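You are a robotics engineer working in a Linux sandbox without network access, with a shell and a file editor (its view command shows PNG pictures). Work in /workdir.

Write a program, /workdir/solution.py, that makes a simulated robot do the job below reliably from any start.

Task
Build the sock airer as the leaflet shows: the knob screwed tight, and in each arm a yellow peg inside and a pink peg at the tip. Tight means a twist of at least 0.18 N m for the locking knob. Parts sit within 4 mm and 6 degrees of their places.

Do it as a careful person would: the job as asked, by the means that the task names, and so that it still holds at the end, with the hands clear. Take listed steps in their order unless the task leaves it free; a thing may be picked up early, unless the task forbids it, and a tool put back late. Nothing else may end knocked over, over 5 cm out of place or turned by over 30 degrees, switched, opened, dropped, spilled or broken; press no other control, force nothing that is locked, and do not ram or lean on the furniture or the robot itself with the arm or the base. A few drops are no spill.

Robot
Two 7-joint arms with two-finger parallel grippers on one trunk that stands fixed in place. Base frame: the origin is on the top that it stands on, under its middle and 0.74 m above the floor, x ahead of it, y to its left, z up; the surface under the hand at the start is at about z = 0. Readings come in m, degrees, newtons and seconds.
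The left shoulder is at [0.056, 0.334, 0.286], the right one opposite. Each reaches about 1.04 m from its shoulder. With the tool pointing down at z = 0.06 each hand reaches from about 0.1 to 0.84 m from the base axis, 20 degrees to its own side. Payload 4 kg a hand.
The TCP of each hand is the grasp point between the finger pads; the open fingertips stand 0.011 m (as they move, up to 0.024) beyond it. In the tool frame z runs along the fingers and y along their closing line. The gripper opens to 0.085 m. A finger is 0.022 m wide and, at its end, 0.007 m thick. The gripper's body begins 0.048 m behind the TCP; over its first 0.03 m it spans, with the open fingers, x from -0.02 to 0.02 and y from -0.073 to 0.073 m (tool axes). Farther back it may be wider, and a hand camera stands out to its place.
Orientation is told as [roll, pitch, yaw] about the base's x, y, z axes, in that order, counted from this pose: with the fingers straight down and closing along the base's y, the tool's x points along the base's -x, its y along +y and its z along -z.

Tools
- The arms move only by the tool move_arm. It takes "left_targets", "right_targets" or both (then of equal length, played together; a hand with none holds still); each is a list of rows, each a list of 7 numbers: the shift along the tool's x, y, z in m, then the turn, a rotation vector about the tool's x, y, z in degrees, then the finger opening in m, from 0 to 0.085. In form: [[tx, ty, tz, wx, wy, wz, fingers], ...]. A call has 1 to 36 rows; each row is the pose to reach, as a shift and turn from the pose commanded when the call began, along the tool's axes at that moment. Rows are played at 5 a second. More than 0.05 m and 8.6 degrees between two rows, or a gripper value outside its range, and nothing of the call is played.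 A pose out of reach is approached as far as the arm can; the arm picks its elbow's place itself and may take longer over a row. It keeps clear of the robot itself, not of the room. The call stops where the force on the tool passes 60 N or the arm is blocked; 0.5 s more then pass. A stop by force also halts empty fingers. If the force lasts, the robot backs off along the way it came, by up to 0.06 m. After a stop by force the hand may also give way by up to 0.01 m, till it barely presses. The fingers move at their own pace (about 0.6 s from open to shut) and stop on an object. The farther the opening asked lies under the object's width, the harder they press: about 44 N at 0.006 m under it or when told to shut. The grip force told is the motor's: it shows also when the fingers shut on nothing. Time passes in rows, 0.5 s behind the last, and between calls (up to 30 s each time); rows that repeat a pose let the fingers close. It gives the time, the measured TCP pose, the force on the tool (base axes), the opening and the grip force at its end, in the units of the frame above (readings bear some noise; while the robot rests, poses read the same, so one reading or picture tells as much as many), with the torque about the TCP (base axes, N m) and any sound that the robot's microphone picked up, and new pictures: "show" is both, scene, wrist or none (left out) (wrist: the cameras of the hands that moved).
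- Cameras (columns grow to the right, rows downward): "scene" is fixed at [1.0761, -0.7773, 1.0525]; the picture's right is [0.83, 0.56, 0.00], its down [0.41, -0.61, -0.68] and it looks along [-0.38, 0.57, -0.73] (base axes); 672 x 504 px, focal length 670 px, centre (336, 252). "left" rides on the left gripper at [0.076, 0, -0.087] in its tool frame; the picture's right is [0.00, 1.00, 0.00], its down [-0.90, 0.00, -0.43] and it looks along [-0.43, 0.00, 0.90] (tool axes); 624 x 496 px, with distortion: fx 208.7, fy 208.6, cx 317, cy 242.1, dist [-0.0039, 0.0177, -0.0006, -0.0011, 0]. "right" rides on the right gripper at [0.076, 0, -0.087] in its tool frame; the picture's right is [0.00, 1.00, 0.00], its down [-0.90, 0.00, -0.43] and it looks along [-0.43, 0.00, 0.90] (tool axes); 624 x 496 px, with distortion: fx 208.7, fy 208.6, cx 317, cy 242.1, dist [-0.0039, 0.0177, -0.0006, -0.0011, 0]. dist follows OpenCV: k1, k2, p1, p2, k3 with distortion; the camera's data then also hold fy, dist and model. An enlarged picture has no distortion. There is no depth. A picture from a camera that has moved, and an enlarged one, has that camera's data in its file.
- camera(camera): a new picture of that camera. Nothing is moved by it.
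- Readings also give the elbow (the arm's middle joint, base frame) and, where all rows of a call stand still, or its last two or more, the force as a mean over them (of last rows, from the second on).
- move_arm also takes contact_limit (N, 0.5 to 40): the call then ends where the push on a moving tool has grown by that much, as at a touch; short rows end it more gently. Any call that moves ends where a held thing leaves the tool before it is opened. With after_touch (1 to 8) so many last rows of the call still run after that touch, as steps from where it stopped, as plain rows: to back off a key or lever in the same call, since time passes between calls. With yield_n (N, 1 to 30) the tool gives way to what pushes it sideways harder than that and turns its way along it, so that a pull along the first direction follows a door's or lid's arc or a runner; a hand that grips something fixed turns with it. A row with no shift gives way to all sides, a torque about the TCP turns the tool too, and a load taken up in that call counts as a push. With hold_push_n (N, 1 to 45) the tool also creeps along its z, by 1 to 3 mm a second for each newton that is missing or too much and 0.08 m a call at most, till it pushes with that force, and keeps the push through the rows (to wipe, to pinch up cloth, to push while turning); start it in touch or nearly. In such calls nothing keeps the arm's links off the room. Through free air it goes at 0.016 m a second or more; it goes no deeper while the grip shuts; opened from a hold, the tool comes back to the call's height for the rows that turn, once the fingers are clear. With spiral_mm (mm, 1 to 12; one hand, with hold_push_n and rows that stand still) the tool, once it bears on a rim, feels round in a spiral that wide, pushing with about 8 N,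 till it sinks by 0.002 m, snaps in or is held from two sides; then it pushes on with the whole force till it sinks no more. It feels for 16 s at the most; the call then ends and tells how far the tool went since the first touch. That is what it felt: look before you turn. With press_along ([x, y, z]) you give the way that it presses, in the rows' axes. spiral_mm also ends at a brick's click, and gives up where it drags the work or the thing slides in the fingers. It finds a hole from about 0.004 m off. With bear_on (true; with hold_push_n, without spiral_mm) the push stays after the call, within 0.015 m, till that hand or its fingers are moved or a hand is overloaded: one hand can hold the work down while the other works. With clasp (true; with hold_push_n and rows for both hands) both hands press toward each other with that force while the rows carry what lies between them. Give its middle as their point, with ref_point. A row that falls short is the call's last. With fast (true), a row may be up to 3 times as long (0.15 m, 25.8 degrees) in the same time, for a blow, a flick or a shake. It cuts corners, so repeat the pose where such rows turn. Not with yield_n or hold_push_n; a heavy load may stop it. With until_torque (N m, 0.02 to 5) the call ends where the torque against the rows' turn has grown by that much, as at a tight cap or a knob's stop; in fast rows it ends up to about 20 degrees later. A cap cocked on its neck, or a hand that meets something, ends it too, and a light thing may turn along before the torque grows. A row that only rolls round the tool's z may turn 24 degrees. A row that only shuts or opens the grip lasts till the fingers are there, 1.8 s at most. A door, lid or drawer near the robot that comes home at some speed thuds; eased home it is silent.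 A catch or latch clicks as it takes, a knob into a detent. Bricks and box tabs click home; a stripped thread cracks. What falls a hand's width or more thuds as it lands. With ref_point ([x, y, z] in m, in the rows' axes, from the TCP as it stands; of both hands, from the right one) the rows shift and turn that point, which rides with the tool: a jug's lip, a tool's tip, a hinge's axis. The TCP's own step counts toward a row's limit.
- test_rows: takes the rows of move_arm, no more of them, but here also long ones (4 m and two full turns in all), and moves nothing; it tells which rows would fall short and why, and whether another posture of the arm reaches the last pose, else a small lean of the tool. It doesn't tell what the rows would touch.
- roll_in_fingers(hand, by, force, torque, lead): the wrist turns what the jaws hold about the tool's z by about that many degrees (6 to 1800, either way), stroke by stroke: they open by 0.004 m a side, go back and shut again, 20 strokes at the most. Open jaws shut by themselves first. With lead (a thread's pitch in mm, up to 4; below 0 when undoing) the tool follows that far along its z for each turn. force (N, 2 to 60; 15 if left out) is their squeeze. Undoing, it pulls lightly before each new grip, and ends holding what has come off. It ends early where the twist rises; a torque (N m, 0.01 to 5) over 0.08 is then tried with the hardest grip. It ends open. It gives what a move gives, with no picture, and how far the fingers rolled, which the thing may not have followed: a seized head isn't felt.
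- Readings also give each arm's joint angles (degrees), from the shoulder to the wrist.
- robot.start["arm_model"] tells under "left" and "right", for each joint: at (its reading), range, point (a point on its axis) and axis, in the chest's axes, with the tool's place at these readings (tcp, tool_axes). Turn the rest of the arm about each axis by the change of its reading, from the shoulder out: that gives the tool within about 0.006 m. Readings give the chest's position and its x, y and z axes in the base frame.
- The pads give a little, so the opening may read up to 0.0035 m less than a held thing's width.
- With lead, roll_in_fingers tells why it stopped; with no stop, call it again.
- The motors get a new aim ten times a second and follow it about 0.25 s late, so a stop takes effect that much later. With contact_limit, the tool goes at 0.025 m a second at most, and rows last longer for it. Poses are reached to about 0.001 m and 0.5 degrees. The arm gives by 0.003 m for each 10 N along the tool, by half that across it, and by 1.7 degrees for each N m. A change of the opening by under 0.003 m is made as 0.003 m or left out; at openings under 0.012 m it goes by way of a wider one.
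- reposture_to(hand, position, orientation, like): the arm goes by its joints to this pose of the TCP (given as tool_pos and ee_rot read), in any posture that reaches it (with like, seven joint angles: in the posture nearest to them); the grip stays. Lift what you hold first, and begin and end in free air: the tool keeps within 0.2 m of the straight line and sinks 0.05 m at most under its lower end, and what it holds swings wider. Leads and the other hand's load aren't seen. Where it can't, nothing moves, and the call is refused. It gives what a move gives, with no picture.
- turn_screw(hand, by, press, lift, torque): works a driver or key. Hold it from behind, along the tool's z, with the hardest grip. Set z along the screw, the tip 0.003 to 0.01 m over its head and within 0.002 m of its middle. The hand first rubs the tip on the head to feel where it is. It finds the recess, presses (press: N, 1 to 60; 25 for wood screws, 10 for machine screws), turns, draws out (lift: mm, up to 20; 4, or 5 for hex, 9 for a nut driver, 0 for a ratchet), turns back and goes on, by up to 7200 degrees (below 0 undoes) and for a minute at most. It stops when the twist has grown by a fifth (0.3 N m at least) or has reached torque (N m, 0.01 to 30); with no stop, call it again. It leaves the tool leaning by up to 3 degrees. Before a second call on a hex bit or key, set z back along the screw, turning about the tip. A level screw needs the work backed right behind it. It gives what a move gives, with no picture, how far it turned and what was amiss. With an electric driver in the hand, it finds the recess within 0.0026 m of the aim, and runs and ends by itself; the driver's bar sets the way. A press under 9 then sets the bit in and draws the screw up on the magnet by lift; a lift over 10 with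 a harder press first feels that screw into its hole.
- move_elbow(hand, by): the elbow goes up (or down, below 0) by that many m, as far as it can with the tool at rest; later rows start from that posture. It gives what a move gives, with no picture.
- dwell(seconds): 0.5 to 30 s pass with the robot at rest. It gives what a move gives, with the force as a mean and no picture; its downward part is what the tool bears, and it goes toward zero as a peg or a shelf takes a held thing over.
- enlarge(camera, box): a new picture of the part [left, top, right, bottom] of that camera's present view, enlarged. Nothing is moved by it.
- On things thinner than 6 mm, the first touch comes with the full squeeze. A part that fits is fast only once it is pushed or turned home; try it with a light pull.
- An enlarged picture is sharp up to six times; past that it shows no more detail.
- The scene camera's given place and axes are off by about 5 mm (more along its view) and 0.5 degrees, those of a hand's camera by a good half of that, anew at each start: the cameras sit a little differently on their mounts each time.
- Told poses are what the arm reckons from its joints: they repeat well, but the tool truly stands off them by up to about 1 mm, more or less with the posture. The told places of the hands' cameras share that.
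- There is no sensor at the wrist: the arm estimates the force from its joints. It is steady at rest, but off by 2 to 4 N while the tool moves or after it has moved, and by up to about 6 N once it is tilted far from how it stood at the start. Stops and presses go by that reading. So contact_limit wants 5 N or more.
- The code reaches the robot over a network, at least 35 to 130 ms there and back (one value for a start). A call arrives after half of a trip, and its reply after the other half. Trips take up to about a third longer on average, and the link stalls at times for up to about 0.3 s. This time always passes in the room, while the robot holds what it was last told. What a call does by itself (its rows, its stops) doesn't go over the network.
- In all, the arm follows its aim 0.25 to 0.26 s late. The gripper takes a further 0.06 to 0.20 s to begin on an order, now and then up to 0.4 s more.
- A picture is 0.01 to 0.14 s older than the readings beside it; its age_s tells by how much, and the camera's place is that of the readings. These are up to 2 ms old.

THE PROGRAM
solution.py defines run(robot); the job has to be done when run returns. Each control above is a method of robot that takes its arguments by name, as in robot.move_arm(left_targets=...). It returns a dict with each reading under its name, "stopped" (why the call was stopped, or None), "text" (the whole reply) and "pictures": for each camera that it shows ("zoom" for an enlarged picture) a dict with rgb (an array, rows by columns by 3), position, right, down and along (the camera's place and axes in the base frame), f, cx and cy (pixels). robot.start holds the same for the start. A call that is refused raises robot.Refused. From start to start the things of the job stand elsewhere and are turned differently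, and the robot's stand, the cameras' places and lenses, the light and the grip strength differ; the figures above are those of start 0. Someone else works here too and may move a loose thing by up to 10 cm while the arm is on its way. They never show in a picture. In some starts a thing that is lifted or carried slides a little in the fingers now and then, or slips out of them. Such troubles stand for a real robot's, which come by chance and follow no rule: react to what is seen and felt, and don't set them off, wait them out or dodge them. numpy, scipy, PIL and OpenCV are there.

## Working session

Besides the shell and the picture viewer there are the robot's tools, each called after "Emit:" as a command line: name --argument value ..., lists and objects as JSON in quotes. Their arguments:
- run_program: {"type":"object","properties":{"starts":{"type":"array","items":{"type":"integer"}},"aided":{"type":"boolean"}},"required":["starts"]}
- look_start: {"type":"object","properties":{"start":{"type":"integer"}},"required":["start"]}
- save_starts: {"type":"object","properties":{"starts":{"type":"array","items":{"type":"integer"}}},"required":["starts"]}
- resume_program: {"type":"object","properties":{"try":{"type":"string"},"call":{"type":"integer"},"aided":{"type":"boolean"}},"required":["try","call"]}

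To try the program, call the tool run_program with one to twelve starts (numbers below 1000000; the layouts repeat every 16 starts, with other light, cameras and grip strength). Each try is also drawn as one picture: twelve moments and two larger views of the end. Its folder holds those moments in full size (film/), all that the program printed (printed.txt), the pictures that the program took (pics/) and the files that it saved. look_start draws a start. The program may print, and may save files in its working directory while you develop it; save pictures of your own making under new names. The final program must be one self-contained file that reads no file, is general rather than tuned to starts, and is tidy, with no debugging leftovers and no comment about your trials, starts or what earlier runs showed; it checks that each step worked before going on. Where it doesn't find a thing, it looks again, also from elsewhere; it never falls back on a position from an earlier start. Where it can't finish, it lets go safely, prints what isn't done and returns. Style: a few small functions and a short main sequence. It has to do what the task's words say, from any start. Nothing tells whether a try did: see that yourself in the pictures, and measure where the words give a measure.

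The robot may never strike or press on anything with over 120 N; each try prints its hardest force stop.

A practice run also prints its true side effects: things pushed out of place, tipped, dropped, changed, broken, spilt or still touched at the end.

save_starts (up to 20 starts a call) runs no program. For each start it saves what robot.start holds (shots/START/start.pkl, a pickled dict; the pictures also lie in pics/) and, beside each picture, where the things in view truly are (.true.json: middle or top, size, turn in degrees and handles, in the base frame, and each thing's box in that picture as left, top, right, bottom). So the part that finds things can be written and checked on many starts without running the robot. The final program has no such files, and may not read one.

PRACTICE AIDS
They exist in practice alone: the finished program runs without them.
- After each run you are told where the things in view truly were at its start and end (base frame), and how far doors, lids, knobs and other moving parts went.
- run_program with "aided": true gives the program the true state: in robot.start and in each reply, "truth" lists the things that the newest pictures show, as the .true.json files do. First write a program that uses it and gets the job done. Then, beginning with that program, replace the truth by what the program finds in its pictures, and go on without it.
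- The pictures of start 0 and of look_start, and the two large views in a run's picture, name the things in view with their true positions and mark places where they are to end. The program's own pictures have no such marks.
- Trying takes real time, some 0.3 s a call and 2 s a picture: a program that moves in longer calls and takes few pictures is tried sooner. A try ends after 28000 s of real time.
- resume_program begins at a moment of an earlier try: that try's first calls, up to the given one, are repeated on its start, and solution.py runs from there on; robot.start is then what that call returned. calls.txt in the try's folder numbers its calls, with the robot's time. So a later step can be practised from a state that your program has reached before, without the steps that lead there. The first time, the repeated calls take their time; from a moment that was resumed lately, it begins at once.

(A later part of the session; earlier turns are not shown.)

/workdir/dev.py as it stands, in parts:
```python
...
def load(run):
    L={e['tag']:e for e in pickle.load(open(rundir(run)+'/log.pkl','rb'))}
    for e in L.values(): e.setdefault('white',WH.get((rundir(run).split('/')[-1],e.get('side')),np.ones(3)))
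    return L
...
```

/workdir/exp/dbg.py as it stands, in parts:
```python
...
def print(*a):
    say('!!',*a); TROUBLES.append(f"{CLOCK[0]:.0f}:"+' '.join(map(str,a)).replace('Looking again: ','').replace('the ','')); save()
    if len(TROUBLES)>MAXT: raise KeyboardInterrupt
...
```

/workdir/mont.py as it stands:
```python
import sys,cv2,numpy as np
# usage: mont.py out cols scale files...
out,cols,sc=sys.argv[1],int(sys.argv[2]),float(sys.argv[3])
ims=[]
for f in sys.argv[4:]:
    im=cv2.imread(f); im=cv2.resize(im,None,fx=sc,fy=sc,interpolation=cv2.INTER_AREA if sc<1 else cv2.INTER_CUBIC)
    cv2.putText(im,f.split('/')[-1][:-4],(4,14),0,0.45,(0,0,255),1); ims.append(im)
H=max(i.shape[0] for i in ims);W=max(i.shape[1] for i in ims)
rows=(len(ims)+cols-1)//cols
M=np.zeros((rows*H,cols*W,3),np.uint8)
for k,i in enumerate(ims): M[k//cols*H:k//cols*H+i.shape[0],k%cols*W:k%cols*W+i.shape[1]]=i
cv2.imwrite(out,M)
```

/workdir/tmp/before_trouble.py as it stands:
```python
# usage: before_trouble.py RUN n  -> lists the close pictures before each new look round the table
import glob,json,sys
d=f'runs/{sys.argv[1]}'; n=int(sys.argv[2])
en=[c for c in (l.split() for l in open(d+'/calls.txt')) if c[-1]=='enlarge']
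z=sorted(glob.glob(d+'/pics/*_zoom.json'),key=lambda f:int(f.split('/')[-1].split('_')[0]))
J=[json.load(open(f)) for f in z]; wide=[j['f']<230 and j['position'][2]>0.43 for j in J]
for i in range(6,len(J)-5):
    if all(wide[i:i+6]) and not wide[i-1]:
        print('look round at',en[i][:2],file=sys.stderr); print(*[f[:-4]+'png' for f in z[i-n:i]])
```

View /workdir/tmp/a.png

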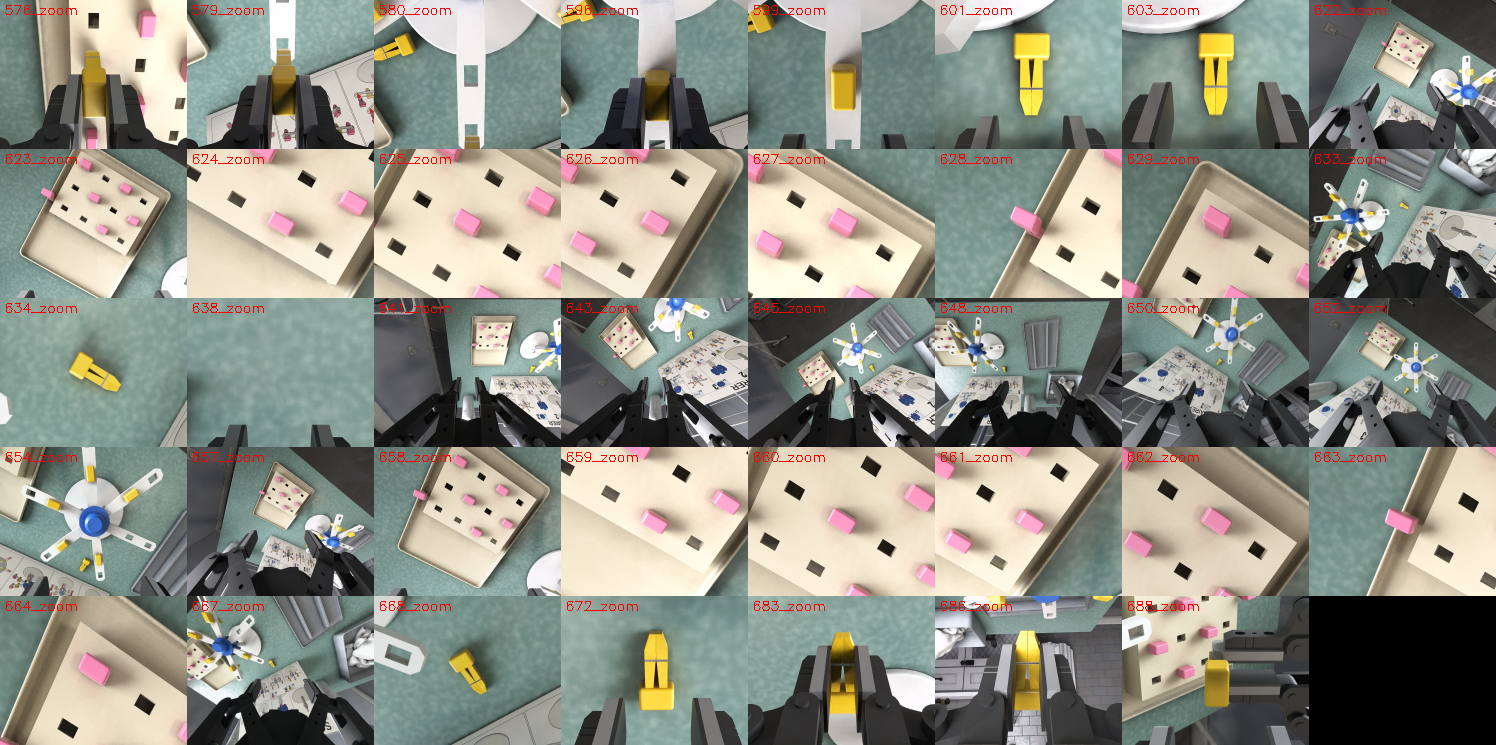

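Emit:
run_program --starts '[176,191,193,194,201]'

```text
start 176: the program ran to its end; ended at 11359 s after 4990 calls; force stops 9, the hardest at 96 N; side effects: none; picture: runs/043_start176/film.png
truly, at the start (base frame, m): airer stand middle [0.565, -0.019, 0.077], turned -172.0 degrees; airer hub middle [0.445, 0.195, 0.017], turned 90.0 degrees; airer arm middle [0.621, -0.416, 0.017], turned 169.0 degrees; yellow sock peg middle [0.613, 0.097, 0.024], turned 153.0 degrees; pink sock peg middle [0.615, 0.223, 0.029], turned 90.0 degrees; airer arm middle [0.591, -0.337, 0.023], turned 96.0 degrees; yellow sock peg middle [0.615, 0.267, 0.029], turned 90.0 degrees; pink sock peg middle [0.615, 0.311, 0.029], turned 90.0 degrees; airer arm middle [0.545, -0.345, 0.023], turned 96.0 degrees; yellow sock peg middle [0.57, 0.223, 0.029], turned 90.0 degrees; pink sock peg middle [0.541, 0.118, 0.024], turned -131.0 degrees; airer arm middle [0.5, -0.371, 0.023], turned 87.0 degrees; yellow sock peg middle [0.57, 0.311, 0.029], turned 90.0 degrees; pink sock peg middle [0.57, 0.267, 0.029], turned 90.0 degrees; airer arm middle [0.454, -0.354, 0.023], turned 96.0 degrees; yellow sock peg middle [0.525, 0.179, 0.029], turned 90.0 degrees
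truly, at the end (base frame, m): airer stand middle [0.565, -0.019, 0.077], turned -172.0 degrees; airer hub middle [0.565, -0.019, 0.118], turned 8.0 degrees; airer arm middle [0.387, -0.143, 0.057], turned -180.0 degrees; yellow sock peg middle [0.613, 0.097, 0.024], turned 153.0 degrees; pink sock peg middle [0.615, 0.223, 0.029], turned 90.0 degrees; airer arm middle [0.638, -0.009, 0.123], turned 8.0 degrees; yellow sock peg middle [0.615, 0.267, 0.029], turned 90.0 degrees; pink sock peg middle [0.615, 0.311, 0.029], turned 90.0 degrees; airer arm middle [0.521, 0.039, 0.123], turned 128.0 degrees; yellow sock peg middle [0.57, 0.223, 0.029], turned 90.0 degrees; pink sock peg middle [0.541, 0.118, 0.024], turned -131.0 degrees; airer arm middle [0.537, -0.087, 0.123], turned -112.0 degrees; yellow sock peg middle [0.57, 0.311, 0.029], turned 90.0 degrees; pink sock peg middle [0.57, 0.267, 0.029], turned 90.0 degrees; airer arm middle [0.593, 0.049, 0.123], turned 68.0 degrees; yellow sock peg middle [0.525, 0.179, 0.029], turned 90.0 degrees
Looking again: the arm is not seen well in the fingers.
Looking again: the fingers did not get the part.
Looking again: the arm cannot go in as it is held.
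Looking again: no arm is in sight.
Looking again: the left hand found no way to its goal.
Looking again: the left hand found no way to its goal.
Looking again: no arm is in sight.
Looking again: the left hand found no way to its goal.
Looking again: the left hand found no way to its goal.
Looking again: the arm is not where it was.
Looking again: the left hand found no way to its goal.
Looking again: no arm is in sight.
Looking again: no arm is in sight.
Looking again: the left hand found no way to its goal.
Looking again: the left hand found no way to its goal.
Looking again: no arm is in sight.
Looking again: no arm is in sight.
Looking again: there is no room to grip the arm.
Looking again: no arm is in sight.
Looking again: no arm is in sight.
Looking again: no arm is in sight.
Looking again: the arm is not where it was.
Looking again: the left hand found no way to its goal.
Looking again: the left hand found no way to its goal.
Looking again: the arm is not where it was.
Looking again: the left hand found no way to its goal.
Looking again: the arm is not where it was.
Looking again: the arm is not where it was.
Looking again: the left hand found no way to its goal.
Looking again: the arm is not where it was.
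Not done: arm (1 of 6), locking knob (1 of 1), yellow peg (6 of 6), pink peg (6 of 6)

start 191: the program ran to its end; ended at 1075 s after 751 calls; force stops 0; side effects: none; picture: runs/043_start191/film.png
truly, at the start (base frame, m): airer stand middle [0.457, -0.045, 0.077], turned -16.0 degrees; airer hub middle [0.449, 0.121, 0.017], turned 111.0 degrees; airer arm middle [0.635, -0.354, 0.023], turned 103.0 degrees; yellow sock peg middle [0.615, 0.129, 0.029], turned 90.0 degrees; pink sock peg middle [0.615, 0.173, 0.029], turned 90.0 degrees; airer arm middle [0.601, -0.387, 0.023], turned -80.0 degrees; yellow sock peg middle [0.615, 0.217, 0.029], turned 90.0 degrees; pink sock peg middle [0.607, 0.355, 0.024], turned -39.0 degrees; airer arm middle [0.545, -0.374, 0.023], turned 103.0 degrees; yellow sock peg middle [0.57, 0.173, 0.029], turned 90.0 degrees; pink sock peg middle [0.57, 0.129, 0.029], turned 90.0 degrees; airer arm middle [0.501, -0.384, 0.023], turned 103.0 degrees; yellow sock peg middle [0.548, 0.322, 0.024], turned 24.0 degrees; pink sock peg middle [0.57, 0.217, 0.029], turned 90.0 degrees; airer arm middle [0.456, -0.394, 0.023], turned 103.0 degrees; yellow sock peg middle [0.525, 0.129, 0.029], turned 90.0 degrees
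truly, at the end (base frame, m): airer stand middle [0.456, -0.045, 0.077], turned -16.0 degrees; airer hub middle [0.456, -0.045, 0.118], turned 43.0 degrees; airer arm middle [0.386, -0.022, 0.125], turned 162.0 degrees; yellow sock peg middle [0.44, 0.026, 0.132], turned -75.0 degrees; pink sock peg middle [0.43, 0.068, 0.132], turned -77.0 degrees; airer arm middle [0.402, -0.095, 0.125], turned -138.0 degrees; yellow sock peg middle [0.386, -0.022, 0.132], turned 163.0 degrees; pink sock peg middle [0.54, 0.034, 0.132], turned 43.0 degrees; airer arm middle [0.44, 0.027, 0.125], turned 103.0 degrees; yellow sock peg middle [0.51, 0.005, 0.132], turned 43.0 degrees; pink sock peg middle [0.347, -0.009, 0.132], turned 163.0 degrees; airer arm middle [0.526, -0.066, 0.125], turned -17.0 degrees; yellow sock peg middle [0.526, -0.066, 0.133], turned -16.0 degrees; pink sock peg middle [0.482, -0.158, 0.132], turned 103.0 degrees; airer arm middle [0.51, 0.005, 0.125], turned 43.0 degrees; yellow sock peg middle [0.473, -0.117, 0.132], turned 103.0 degrees
The airer is built.

start 193: the program ran to its end; ended at 1146 s after 768 calls; force stops 0; side effects: none; picture: runs/043_start193/film.png
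truly, at the start (base frame, m): airer stand middle [0.499, -0.08, 0.077], turned 110.0 degrees; airer hub middle [0.404, 0.17, 0.017], turned 92.0 degrees; airer arm middle [0.591, -0.428, 0.008], turned -99.0 degrees; yellow sock peg middle [0.557, 0.096, 0.024], turned -137.0 degrees; pink sock peg middle [0.565, 0.223, 0.029], turned 90.0 degrees; airer arm middle [0.541, -0.33, 0.023], turned 90.0 degrees; yellow sock peg middle [0.565, 0.267, 0.029], turned 90.0 degrees; pink sock peg middle [0.565, 0.311, 0.029], turned 90.0 degrees; airer arm middle [0.495, -0.33, 0.023], turned 90.0 degrees; yellow sock peg middle [0.52, 0.223, 0.029], turned 90.0 degrees; pink sock peg middle [0.417, 0.099, 0.024], turned -114.0 degrees; airer arm middle [0.449, -0.33, 0.023], turned 90.0 degrees; yellow sock peg middle [0.52, 0.311, 0.029], turned 90.0 degrees; pink sock peg middle [0.52, 0.267, 0.029], turned 90.0 degrees; airer arm middle [0.403, -0.33, 0.023], turned 90.0 degrees; yellow sock peg middle [0.502, 0.123, 0.019], turned -74.0 degrees
truly, at the end (base frame, m): airer stand middle [0.498, -0.079, 0.077], turned 109.0 degrees; airer hub middle [0.499, -0.078, 0.118], turned -11.0 degrees; airer arm middle [0.451, -0.135, 0.125], turned -130.0 degrees; yellow sock peg middle [0.522, -0.148, 0.132], turned -71.0 degrees; pink sock peg middle [0.462, 0.031, 0.132], turned 109.0 degrees; airer arm middle [0.522, -0.148, 0.125], turned -71.0 degrees; yellow sock peg middle [0.475, -0.009, 0.132], turned 109.0 degrees; pink sock peg middle [0.424, -0.166, 0.132], turned 48.0 degrees; airer arm middle [0.426, -0.064, 0.125], turned 169.0 degrees; yellow sock peg middle [0.427, -0.064, 0.132], turned 169.0 degrees; pink sock peg middle [0.536, -0.188, 0.132],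 turned 110.0 degrees; airer arm middle [0.475, -0.009, 0.125], turned 108.0 degrees; yellow sock peg middle [0.451, -0.134, 0.132], turned 49.0 degrees; pink sock peg middle [0.575, 0.008, 0.132], turned -130.0 degrees; airer arm middle [0.57, -0.094, 0.125], turned -12.0 degrees; yellow sock peg middle [0.57, -0.094, 0.132], turned -11.0 degrees
The airer is built.

start 194: the program ran to its end; ended at 1393 s after 910 calls; force stops 0; side effects: none; picture: runs/043_start194/film.png
truly, at the start (base frame, m): airer stand middle [0.582, -0.103, 0.077], turned -117.0 degrees; airer hub middle [0.445, 0.145, 0.017], turned 90.0 degrees; airer arm middle [0.656, -0.304, 0.02], turned -107.0 degrees; yellow sock peg middle [0.615, 0.129, 0.029], turned 90.0 degrees; pink sock peg middle [0.615, 0.173, 0.029], turned 90.0 degrees; airer arm middle [0.615, -0.44, 0.02], turned 82.0 degrees; yellow sock peg middle [0.615, 0.217, 0.029], turned 90.0 degrees; pink sock peg middle [0.575, 0.373, 0.024], turned 160.0 degrees; airer arm middle [0.553, -0.385, 0.023], turned 90.0 degrees; yellow sock peg middle [0.57, 0.173, 0.029], turned 90.0 degrees; pink sock peg middle [0.57, 0.129, 0.029], turned 90.0 degrees; airer arm middle [0.507, -0.385, 0.023], turned 90.0 degrees; yellow sock peg middle [0.57, 0.261, 0.029], turned 90.0 degrees; pink sock peg middle [0.57, 0.217, 0.029], turned 90.0 degrees; airer arm middle [0.461, -0.385, 0.023], turned 90.0 degrees; yellow sock peg middle [0.525, 0.129, 0.029], turned 90.0 degrees
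truly, at the end (base frame, m): airer stand middle [0.581, -0.103, 0.077], turned -117.0 degrees; airer hub middle [0.581, -0.104, 0.118], turned 6.0 degrees; airer arm middle [0.654, -0.095, 0.125], turned 7.0 degrees; yellow sock peg middle [0.538, -0.045, 0.132], turned 127.0 degrees; pink sock peg middle [0.695, -0.09, 0.132], turned -174.0 degrees; airer arm middle [0.508, -0.112, 0.125], turned -174.0 degrees; yellow sock peg middle [0.509, -0.112, 0.133], turned -173.0 degrees; pink sock peg middle [0.627, 0.002, 0.133], turned -114.0 degrees; airer arm middle [0.552, -0.171, 0.125], turned -114.0 degrees; yellow sock peg middle [0.654, -0.095, 0.133], turned 7.0 degrees; pink sock peg middle [0.535, -0.209, 0.133], turned 67.0 degrees; airer arm middle [0.537, -0.045, 0.125], turned 126.0 degrees; yellow sock peg middle [0.61, -0.037, 0.132], turned 67.0 degrees; pink sock peg middle [0.513, -0.011, 0.133], turned 126.0 degrees; airer arm middle [0.611, -0.036, 0.125], turned 66.0 degrees; yellow sock peg middle [0.625, -0.162, 0.132], turned -53.0 degrees
The airer is built.

start 201: the program ran to its end; ended at 1199 s after 804 calls; force stops 0; side effects: none; picture: runs/043_start201/film.png
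truly, at the start (base frame, m): airer stand middle [0.449, 0.061, 0.077], turned -61.0 degrees; airer hub middle [0.212, 0.134, 0.017], turned 135.0 degrees; airer arm middle [0.736, -0.125, 0.023], turned 138.0 degrees; yellow sock peg middle [0.383, 0.198, 0.024], turned 97.0 degrees; pink sock peg middle [0.312, 0.274, 0.029], turned 135.0 degrees; airer arm middle [0.705, -0.159, 0.023], turned 138.0 degrees; yellow sock peg middle [0.281, 0.306, 0.029], turned 135.0 degrees; pink sock peg middle [0.218, 0.389, 0.024], turned 21.0 degrees; airer arm middle [0.679, -0.199, 0.023], turned 151.0 degrees; yellow sock peg middle [0.281, 0.243, 0.029], turned 135.0 degrees; pink sock peg middle [0.32, 0.169, 0.028], turned 153.0 degrees; airer arm middle [0.644, -0.228, 0.023], turned 138.0 degrees; yellow sock peg middle [0.183, 0.405, 0.024], turned 9.0 degrees; pink sock peg middle [0.25, 0.274, 0.029], turned 135.0 degrees; airer arm middle [0.614, -0.262, 0.023], turned 138.0 degrees; yellow sock peg middle [0.28, 0.18, 0.029], turned 135.0 degrees
truly, at the end (base frame, m): airer stand middle [0.449, 0.061, 0.077], turned -61.0 degrees; airer hub middle [0.449, 0.061, 0.118], turned 119.0 degrees; airer arm middle [0.412, -0.002, 0.125], turned -121.0 degrees; yellow sock peg middle [0.487, 0.124, 0.132], turned 59.0 degrees; pink sock peg middle [0.508, 0.16, 0.132], turned 59.0 degrees; airer arm middle [0.376, 0.062, 0.125], turned 178.0 degrees; yellow sock peg middle [0.377, 0.062, 0.132], turned 178.0 degrees; pink sock peg middle [0.395, 0.162, 0.132], turned -62.0 degrees; airer arm middle [0.485, -0.004, 0.125], turned -62.0 degrees; yellow sock peg middle [0.412, -0.002, 0.132], turned -120.0 degrees; pink sock peg middle [0.504, -0.041, 0.132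], turned -61.0 degrees; airer arm middle [0.415, 0.125, 0.125], turned 118.0 degrees; yellow sock peg middle [0.415, 0.125, 0.132], turned -61.0 degrees; pink sock peg middle [0.334, 0.064, 0.133], turned 0.0 degrees; airer arm middle [0.487, 0.124, 0.125], turned 59.0 degrees; yellow sock peg middle [0.523, 0.06, 0.132], turned -1.0 degrees
The airer is built.
```

```bash
cd /workdir; cmp solution.py tmp/solution_042.py; python3 tmp/before_trouble.py 043_start176 3 2>&1 >/dev/null | head -40; awk '{print $NF}' runs/043_start176/calls.txt | sort | uniq -c; grep -v "move_arm$\|enlarge$" runs/043_start176/calls.txt | head -20
```

```text
look round at ['267', '342.7']
look round at ['295', '394.8']
look round at ['312', '425.8']
look round at ['554', '1007.3']
look round at ['766', '1494.8']
look round at ['817', '1571.9']
look round at ['1060', '2159.7']
look round at ['1280', '2686.1']
look round at ['1332', '2780.7']
look round at ['1577', '3368.8']
look round at ['1634', '3459.5']
look round at ['1875', '3986.4']
look round at ['2127', '4553.9']
look round at ['2340', '5081.1']
look round at ['2393', '5175.7']
look round at ['2637', '5783.0']
look round at ['2888', '6440.5']
look round at ['2944', '6534.9']
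look round at ['3179', '7169.5']
look round at ['3431', '7788.6']
look round at ['3681', '8455.0']
look round at ['3775', '8679.5']
look round at ['3995', '9275.6']
look round at ['4053', '9388.0']
look round at ['4311', '10043.2']
look round at ['4367', '10146.0']
look round at ['4613', '10741.2']
look round at ['4684', '10847.6']
look round at ['4747', '10939.2']
   4011 enlarge
    938 move_arm
     41 reposture_to
2 8.2 s reposture_to
265 339.8 s reposture_to
325 449.0 s reposture_to
439 711.0 s reposture_to
560 1017.5 s reposture_to
664 1242.8 s reposture_to
703 1344.0 s reposture_to
755 1469.5 s reposture_to
772 1505.4 s reposture_to
983 1961.1 s reposture_to
1058 2157.1 s reposture_to
1169 2399.5 s reposture_to
1208 2500.8 s reposture_to
1260 2641.3 s reposture_to
1286 2696.6 s reposture_to
1572 3355.1 s reposture_to
1881 3997.1 s reposture_to
1985 4207.8 s reposture_to
2024 4301.5 s reposture_to
2236 4806.5 s reposture_to
```

View /workdir/runs/043_start176/film.png

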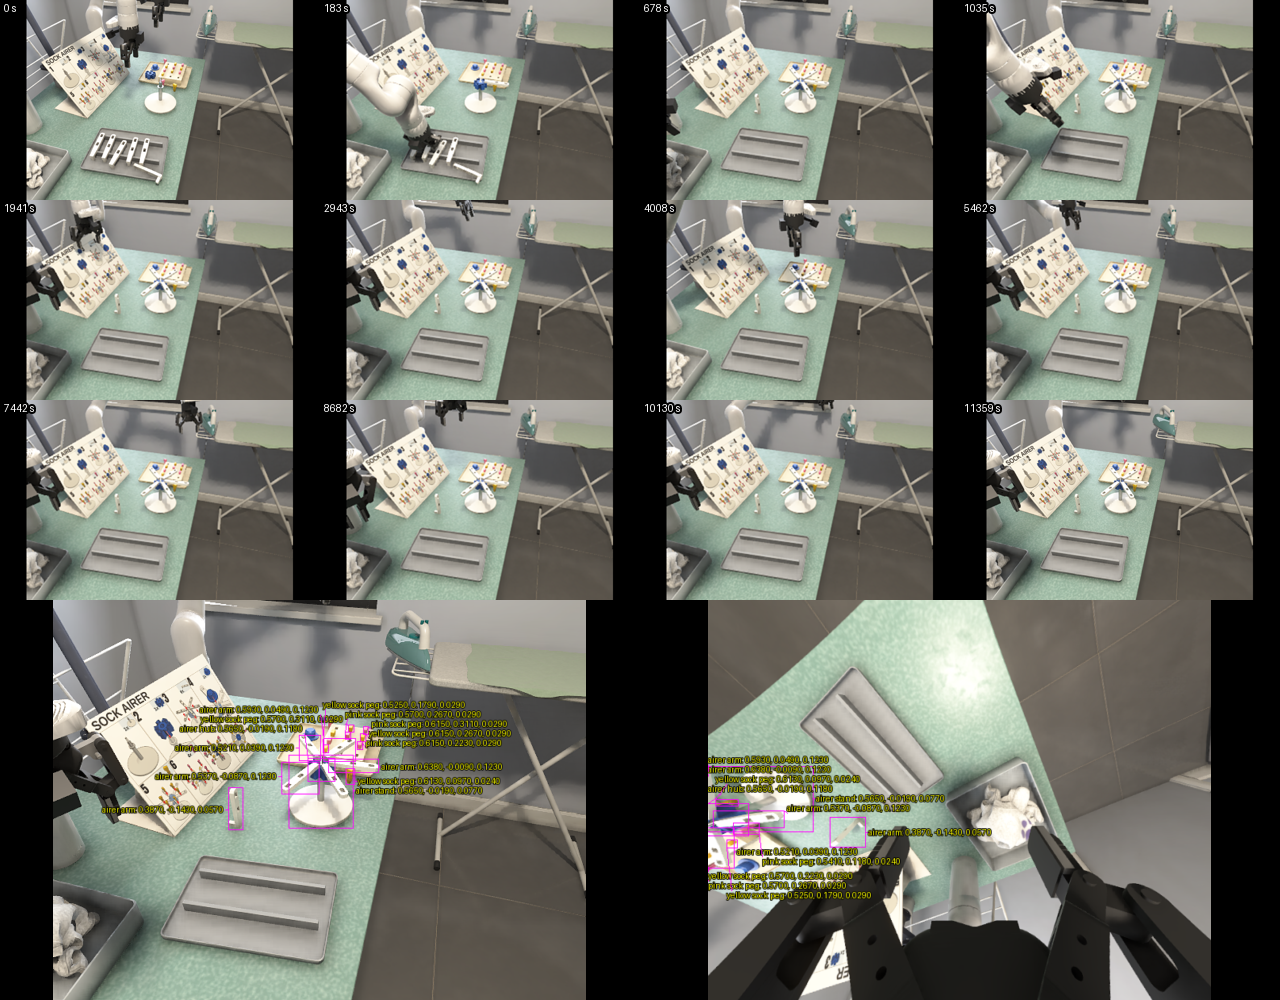

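```bash
cd /workdir; ls -l --time-style=full-iso tmp/a.png tmp/e3.png runs/043_start*/film.png runs/043_start176/calls.txt runs/043_start176/solution.py | awk '{print $6,$7,$9}'; ls -l --time-style=full-iso runs/043_start176/pics | sed -n '2p;$p' | awk '{print $6,$7,$9}'; df -h /workdir | tail -1
```

```text
1970-01-01 00:00:00.000000000 runs/043_start176/calls.txt
1970-01-01 00:00:00.000000000 runs/043_start176/film.png
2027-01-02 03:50:36.656573208 runs/043_start176/solution.py
1970-01-01 00:00:00.000000000 runs/043_start191/film.png
1970-01-01 00:00:00.000000000 runs/043_start193/film.png
1970-01-01 00:00:00.000000000 runs/043_start194/film.png
1970-01-01 00:00:00.000000000 runs/043_start201/film.png
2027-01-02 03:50:09.800026855 tmp/a.png
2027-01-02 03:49:37.398736453 tmp/e3.png
1970-01-01 00:00:00.000000000 000_left.json
1970-01-01 00:00:00.000000000 999_zoom.png
/dev/vda        252G  8.8G   73G  11% /
```

```bash
cd /workdir && cat src/50_search.py; sed -n 225,330p runs/043_start176/calls.txt | tr '\n' ';' | cut -c1-2600
```

```text
# ---------------------------------------------------------------- searching pictures for things

def outline(corners, step, closed=True):
    """For each side of a counter-clockwise polygon in mm: points along it, and the way that it faces."""
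    corners = np.array(corners, float)[:, :2]
    return [(np.linspace(a, b, 2 * int(np.ceil(np.linalg.norm(b - a) / step)) + 1)[1::2] * MM,
             np.degrees(np.arctan2(a[0] - b[0], b[1] - a[1])))
            for a, b in zip(corners, np.roll(corners, -1, axis=0)[:None if closed else -1])]


class Chart:
    """The views laid flat at one height: for 24 directions, how surely the tone falls that way in each cell."""

    def __init__(self, views, blocking, z, centre, half, cell, slack):
        x, y = (np.arange(c - h, c + h, cell) for c, h in zip(centre, half))
        self.cell, self.grid = cell, np.stack(np.broadcast_arrays(x[:, None], y, z), axis=2)
        total, weight = np.zeros((24, len(x), len(y)), np.float32), np.full((len(x), len(y)), 1e-3, np.float32)
        for view in views:
            uv = view.project(self.grid)
            free = view.shows(uv) * (1 - sample(view.cover([*view.hands, *blocking], 0.004).astype(np.float32), uv))
            free *= unit(view.eye - self.grid)[..., 2] ** 3
            tone = sample(view.tone, uv)
            fall = -cv2.Sobel(tone, -1, 0, 1) / 8, -cv2.Sobel(tone, -1, 1, 0) / 8
            size = np.hypot(*fall) + 1e-6
            sure = size ** 2 / (size ** 2 + 0.05 ** 2)
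            for k, angle in enumerate(np.radians(np.arange(0, 360, 15), dtype=np.float32)):
                aligned = ramp((fall[0] * np.cos(angle) + fall[1] * np.sin(angle)) / size, 0.88, 0.97)
                total[k] += free * cv2.dilate(sure * aligned, np.ones((slack, slack)))
            weight += free
        self.edges = total / weight

    def matches(self, sides, yaws, apart, count):
        """The places and turns at which an outline fits best, as (score, pose)."""
        pad = int(max(np.linalg.norm(points, axis=1).max() for points, _ in sides) / self.cell) + 2
        edges, (rows, columns) = np.pad(self.edges, ((0, 0), (pad, pad), (pad, pad))), self.edges.shape[1:]
        best, turned = np.zeros((2, rows, columns), np.float32)
        for yaw in yaws:
            score = 0
            for points, facing in sides:
                layer = edges[round((facing + yaw) / 15) % 24]
                cells = np.rint(points @ turn(Z, yaw)[:2, :2].T / self.cell).astype(int) + pad
                score = score + np.sqrt(sum(layer[i:i + rows, j:j + columns] for i, j in cells) / len(cells))
            turned[score > best] = yaw
            best = np.maximum(best, score)
        smooth, found = cv2.GaussianBlur(best, (0, 0), 1.2), []
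        for _ in range(count):
            at = np.unravel_index(smooth.argmax(), smooth.shape)
            found.append((best[at] / len(sides), upright(self.grid[at] * [1, 1, 0], turned[at])))
            smooth[np.linalg.norm(self.grid - self.grid[at], axis=2) < apart] = 0
        return found


Fixture = namedtuple("Fixture", "solid sides yaws flips")
FIXTURES = {
    "leaflet": Fixture(LEAFLET, outline([(-20, -212), (0, -210), (0, -70), (0, 70), (0, 210), (-20, 212)], 16, False),
                       range(-100, 101, 2), [0]),
    "stand": Fixture(STAND, outline(lathe((80, 0)), 30), [0], [0]),
    "peg tray": Fixture(PEG_TRAY, outline(rect(-138.5, 138.5, 113.5, 0), 25), range(0, 180, 2), [0, 180]),
    "arm tray": Fixture(ARM_TRAY, outline(rect(-148.5, 148.5, 98.5, 0), 25), range(0, 180, 2), [0, 180]),
}


def standing(mm, degrees):
    """Stiffness of the prior on a thing that stands on the table."""
    return spring((mm, mm, 0.3), (0.1, 0.1, degrees))


def find_fixture(fixture, chart, views, others):
    """The best fit of a fixture among the places where the chart shows its outline."""
    starts = [T @ upright((0, 0, 0), flip) for _, T in chart.matches(fixture.sides, fixture.yaws, 0.03, 3)
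              for flip in fixture.flips]
    return best_fit(Body(fixture.solid, starts[0]), starts, views, others, standing(10, 5), 6.0)


BAR_SIDES = outline([(-56, -8), (0, -8), (56, -8), (56, 8), (0, 8), (-56, 8)], 8)
UPRIGHT = np.array([turn(Z, yaw) for yaw in range(0, 180, 4)])
ATTITUDES = np.array([turn(Z, yaw) @ turn(Y, pitch) @ turn(Z, roll) for pitch in range(0, 181, 15)
                      for yaw in range(0, 360 if pitch % 180 else 1, 15) for roll in range(0, 180, 15)])


def blobs(view, colour, known):
    """The patches of a colour that no known body explains, each as its pixels, with their area in mm2."""
    labels, _ = ndimage.label(view.mask(colour) & ~view.cover([*view.hands, *known], 0.002))
    patches = [np.c_[x, y] for y, x in ndimage.value_indices(labels, ignore_value=0).values()]
    return [(uv, len(uv) / view.pixels_per_mm(view.ground(uv.mean(axis=0), 0.03)) ** 2) for uv in patches]


def sightings(kind, view, known, centre):
    """Rough poses at which a wide view may show a part of this kind, the likeliest first."""
    if kind.colour:
        least, most = (25, 2500) if kind.solid is PEG else (500, 12000)
        spots = [view.ground(uv.mean(axis=0), 0.03) for uv, area in blobs(view, kind.colour, known) if least < area < most]
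        spots = sorted(spots, key=lambda spot: np.linalg.norm(spot - centre))
        return [pose(spot) for spot in spots if np.linalg.norm(spot - centre) < 0.35]
    chart = Chart([view], known, 0.025, centre[:2], (0.3, 0.3), 0.0025, 5)
    return [shifted(T, Z * 0.025) for score, T in chart.matches(BAR_SIDES, range(0, 180, 3), 0.025, 10) if score > 0.6]


def along_ray(view, point, z):
    return view.ground(view.project(point), z)


def bar_guesses(view, rough, others):
    """Poses of an arm that is seen as a light bar: the best for either end first and for each face up."""
    lies = [*itertools.product((-30, 0, 30), (-25, 0, 25), [0.02]), (0, 0, 0.009), (0, 0, 0.033), (0, -12, 0.02), (0, 12, 0.02)]
    for end, face in itertools.product((0, 180), (0, 90, 180, 270)):
        slid = []
        for (roll, pitch, z), yaw in itertools.product(lies, (-4, 0, 4)):
            R = rough[:3, :3] @ turn(Z, end + yaw) @ turn(Y, pitch) @ turn(X, face + roll)
            slid += slide(Body(ARM, pose(along_ray(view, rough[:3, 3], z), R) @ pose((-0.0504, 0, -0.005))), view, others, 12.5)
        yield from (found.T for found in sorted(slid, key=lambda found: -found.evidence)[:3])


def patch_at(view, colour, point, others):
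    """The pixels of the patch of a colour that lies at a point."""
    patches = [uv for uv, area in blobs(view, colour, [body for body in others if body.colour == colour]) if area > 20]
    return min(patches, key=lambda uv: np.linalg.norm(uv - view.project(point), axis=1).min() - 0.1 * np.sqrt(len(uv)),
               default=np.zeros((0, 2)))


def patch_guesses(kind, view, patch, attitudes, count):
    """Poses of a part, in some of the given attitudes, whose outline would be like that of a patch."""
    sight = pointing(view.eye, view.rays(patch.mean(axis=0)))
    angles = np.radians(np.arange(0, 360, 15))
    ways = np.c_[np.cos(angles), np.sin(angles)]
    rays = view.rays(patch) @ sight[:3, :3]
    seen = ((rays[:, :2] / rays[:, 2:]) @ ways.T).max(axis=0)
    corners = kind.solid.corners[ConvexHull(kind.solid.corners).vertices] - kind.solid.middle
    turned = corners @ attitudes.transpose(0, 2, 1)
    model = (turned @ (sight[:3, :2] @ ways.T)).max(axis=1)
    resting = (0.004 - turned[..., 2].min(axis=1) - view.eye[2]) / sight[2, 2]
    distance = np.minimum(model.mean(axis=1) / seen.mean(), resting + 0.004)
    misfit = seen * distance[:, None] - model
    shift = misfit @ ways / (len(ways) / 2)
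    misfit = np.sqrt(np.mean((misfit - shift @ ways.T) ** 2, axis=1)) + 0.01 * np.abs(resting - distance)
    for _ in range(count):
        i = misfit.argmin()
        yield pose(apply(sight, np.r_[shift[i], distance[i]]), attitudes[i]) @ pose(-kind.solid.middle)
        for spin in kind.spins:
            misfit[np.einsum("nij,ij->n", attitudes, attitudes[i] @ spin[:3, :3]) > 1 + 2 * np.cos(np.radians(22))] = np.inf


def peg_guesses(peg, view, patch, others):
    """Poses of a peg that lies flat or stands at a patch, for when a part of it is hidden."""
    slid = []
    for pitch, roll, z in ((90, 0, 0.013), (90, 90, 0.01), (0, 0, 0.036)):
        for yaw in range(0, 360 if pitch else 180, 10):
            R = turn(Z, yaw) @ turn(Y, pitch) @ turn(Z, roll)
            slid += slide(peg.at(pose(view.ground(patch.mean(axis=0), z), R)), view, others, 12.5)
    slid = [found._replace(covered=coverage(peg.at(found.T), view, others)) for found in slid]
    return [found.T for found in sorted(slid, key=lambda found: -found.evidence)[:4]]


def resting_fit(part, view, others):
    """Fits a loose part, and again at the distance from the camera at which it rests on what lies beneath."""
    part = part.at(fit(part, [view], others, spring((4, 4, 8), 12, view.T[:3, :3]), 2.0).T)
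    ray = unit(part.middle - view.eye) * MM
    depth = min(range(-9, 10), key=lambda d: abs(clearance(part.at(shifted(part.T, d * ray)), others, 0.01)) / MM + 0.3 * abs(d))
    return fit(part.at(shifted(part.T, depth * ray)), [view], others, spring((4, 4, 1), 6, view.T[:3, :3]), 1.5)


def slot_fits(peg, view, patch, others):
    """The fit of a peg in the slot of the peg holder that its patch is seen at, if there is one."""
    head = view.ground(patch.mean(axis=0), (HOLDER_TOP + 8) * MM)
    slots = [tray.T @ upright(np.r_[slot, HOLDER_TOP] * MM, 90) for tray in others if tray.solid is PEG_TRAY for slot in SLOTS]
    return [refit(peg.at(T), view, others, spring((3, 3, 0.3), (1, 1, 5)), 5)
            for T in slots if np.linalg.norm(head - apply(T, Z * 0.008)) < 0.01]


def identify(kind, view, rough, others, likely=None):
    """The best fit of a part of this kind to what an enlarged view shows at a rough place or a likely pose."""
    def resting(starts):
        fits = (resting_fit(part.at(T), view, others) for T in starts)
        return [found for found in fits if clearance(part.at(found.T), others, 0) > (-0.006 if found.weakest > 0.75 else -0.004)
                and (kind.colour or found.seen > 140 and found.weakest > 0.42)]

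    def merit(found):
        flat, sunk = np.abs(found.T[2, :3]).max() > 0.99, -clearance(part.at(found.T), others, -MM)
        return found.evidence * found.score * (1.3 if flat else 1) * (1 - sunk / 0.015)

    part = Part(kind, rough)
    patch = patch_at(view, kind.colour, rough[:3, 3], others) if kind.colour else None
    if kind.colour and not len(patch):
        return Fit(rough)
    for found in slot_fits(part, view, patch, others) if kind.solid is PEG else ():
        if found.score > 0.42 and found.covered > 0.85:
            return found
    fits = [] if likely is None else resting([refit(part.at(likely), view, others, spring(4, 5), 6).T])
    if not any(found.score > 0.82 and found.covered > 0.9 for found in fits):
        fits += resting([*patch_guesses(kind, view, patch, UPRIGHT, 2), *patch_guesses(kind, view, patch, ATTITUDES, 12)]
                        if kind.colour else bar_guesses(view, rough, others))
        fits += resting(peg_guesses(part, view, patch, others) if kind.solid is PEG else ())
    if fits and kind is ARMS:
        fits += resting([max(fits, key=merit).T @ OTHER_FACE])
    return max(fits, key=merit, default=Fit(rough))
225 285.9 s move_arm;226 286.9 s move_arm;227 287.0 s enlarge;228 292.7 s move_arm;229 292.7 s enlarge;230 292.9 s enlarge;231 293.9 s move_arm;232 296.2 s move_arm;233 296.9 s move_arm;234 297.7 s move_arm;235 298.5 s move_arm;236 299.9 s move_arm;237 300.6 s move_arm;238 301.4 s move_arm;239 302.2 s move_arm;240 303.0 s move_arm;241 303.7 s move_arm;242 304.5 s move_arm;243 304.6 s enlarge;244 305.9 s move_arm;245 306.9 s move_arm;246 306.9 s enlarge;247 313.4 s move_arm;248 313.5 s enlarge;249 315.6 s move_arm;250 316.4 s move_arm;251 317.1 s move_arm;252 318.7 s move_arm;253 319.5 s move_arm;254 320.2 s move_arm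;255 321.0 s move_arm;256 322.0 s move_arm;257 324.1 s move_arm;258 325.1 s move_arm;259 325.2 s enlarge;260 329.6 s move_arm;261 329.6 s enlarge;262 334.0 s move_arm;263 334.1 s enlarge;264 338.0 s move_arm;265 339.8 s reposture_to;266 342.6 s move_arm;267 342.7 s enlarge;268 344.9 s move_arm;269 344.9 s enlarge;270 346.3 s move_arm;271 346.4 s enlarge;272 349.6 s move_arm;273 351.5 s move_arm;274 351.6 s enlarge;275 353.7 s move_arm;276 353.8 s enlarge;277 355.2 s move_arm;278 355.3 s enlarge;279 362.4 s move_arm;280 367.0 s move_arm;281 367.0 s enlarge;282 367.7 s enlarge;283 373.3 s move_arm;284 376.8 s move_arm;285 376.9 s enlarge;286 381.4 s move_arm;287 381.5 s enlarge;288 382.7 s move_arm;289 384.0 s move_arm;290 384.8 s move_arm;291 386.2 s move_arm;292 387.8 s move_arm;293 391.2 s move_arm;294 394.8 s move_arm;295 394.8 s enlarge;296 397.6 s move_arm;297 397.7 s enlarge;298 399.9 s move_arm;299 399.9 s enlarge;300 403.2 s move_arm;301 405.8 s move_arm;302 405.9 s enlarge;303 407.9 s move_arm;304 408.0 s enlarge;305 410.1 s move_arm;306 410.2 s enlarge;307 416.4 s move_arm;308 421.0 s move_arm;309 421.1 s enlarge;310 421.7 s enlarge;311 425.8 s move_arm;312 425.8 s enlarge;313 428.6 s move_arm;314 428.7 s enlarge;315 431.0 s move_arm;316 431.1 s enlarge;317 434.3 s move_arm;318 436.9 s move_arm;319 436.9 s enlarge;320 439.0 s move_arm;321 439.0 s enlarge;322 440.4 s move_arm;323 440.5 s enlarge;324 447.6 s move_arm;325 449.0 s reposture_to;326 452.8 s move_arm;327 452.9 s enlarge;328 457.5 s move_arm;329 460.7 s move_arm;330 461.8 s move_arm;
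```

Emit:
resume_program --try "043_start176" --call 1

```text
start 176: the program crashed; ended at 6 s after 0 calls; force stops 0; side effects: none; picture: runs/044_start176/film.png
truly, at the start (base frame, m): airer stand middle [0.565, -0.019, 0.077], turned -172.0 degrees; airer hub middle [0.445, 0.195, 0.017], turned 90.0 degrees; airer arm middle [0.621, -0.416, 0.017], turned 169.0 degrees; yellow sock peg middle [0.613, 0.097, 0.024], turned 153.0 degrees; pink sock peg middle [0.615, 0.223, 0.029], turned 90.0 degrees; airer arm middle [0.591, -0.337, 0.023], turned 96.0 degrees; yellow sock peg middle [0.615, 0.267, 0.029], turned 90.0 degrees; pink sock peg middle [0.615, 0.311, 0.029], turned 90.0 degrees; airer arm middle [0.545, -0.345, 0.023], turned 96.0 degrees; yellow sock peg middle [0.57, 0.223, 0.029], turned 90.0 degrees; pink sock peg middle [0.541, 0.118, 0.024], turned -131.0 degrees; airer arm middle [0.5, -0.371, 0.023], turned 87.0 degrees; yellow sock peg middle [0.57, 0.311, 0.029], turned 90.0 degrees; pink sock peg middle [0.57, 0.267, 0.029], turned 90.0 degrees; airer arm middle [0.454, -0.354, 0.023], turned 96.0 degrees; yellow sock peg middle [0.525, 0.179, 0.029], turned 90.0 degrees
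truly, at the end (base frame, m): airer stand middle [0.565, -0.019, 0.077], turned -172.0 degrees; airer hub middle [0.445, 0.195, 0.017], turned 90.0 degrees; airer arm middle [0.621, -0.416, 0.017], turned 169.0 degrees; yellow sock peg middle [0.613, 0.097, 0.024], turned 153.0 degrees; pink sock peg middle [0.615, 0.223, 0.029], turned 90.0 degrees; airer arm middle [0.591, -0.337, 0.023], turned 96.0 degrees; yellow sock peg middle [0.615, 0.267, 0.029], turned 90.0 degrees; pink sock peg middle [0.615, 0.311, 0.029], turned 90.0 degrees; airer arm middle [0.545, -0.345, 0.023], turned 96.0 degrees; yellow sock peg middle [0.57, 0.223, 0.029], turned 90.0 degrees; pink sock peg middle [0.541, 0.118, 0.024], turned -131.0 degrees; airer arm middle [0.5, -0.371, 0.023], turned 87.0 degrees; yellow sock peg middle [0.57, 0.311, 0.029], turned 90.0 degrees; pink sock peg middle [0.57, 0.267, 0.029], turned 90.0 degrees; airer arm middle [0.454, -0.354, 0.023], turned 96.0 degrees; yellow sock peg middle [0.525, 0.179, 0.029], turned 90.0 degrees
Traceback (most recent call last):
  File "solution.py", line 2221, in run
    room, problems = Room(robot), (Trouble, robot.Refused)
                     ~~~~^^^^^^^
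  File "solution.py", line 1496, in __init__
    self.hands = left, right = Hand(robot, readings, "left"), Hand(robot, readings, "right")
                               ~~~~^^^^^^^^^^^^^^^^^^^^^^^^^
  File "solution.py", line 751, in __init__
    self.kinematics, self.lens = Kinematics(robot.start, side), robot.start["pictures"][side]
                                                                ~~~~~~~~~~~~~~~~~~~~~~~^^^^^^
KeyError: 'left'
```

```bash
cd /workdir && python3 mont.py tmp/a.png 6 0.4 $(ls runs/043_start176/pics/*_zoom.png | awk -F'[/_]' '{n=$(NF-1)+0; if (n>=262 && n<=385) print n, $0}' | sort -n | awk '{print $2}' | while read f; do python3 -c "
import json,sys
j=json.load(open('${f%png}json'))
if not (j['f']<230 and j['position'][2]>0.43): print('$f')"; done | head -24)
```

```text
Exception ignored on flushing sys.stdout:
BrokenPipeError: [Errno 32] Broken pipe
```

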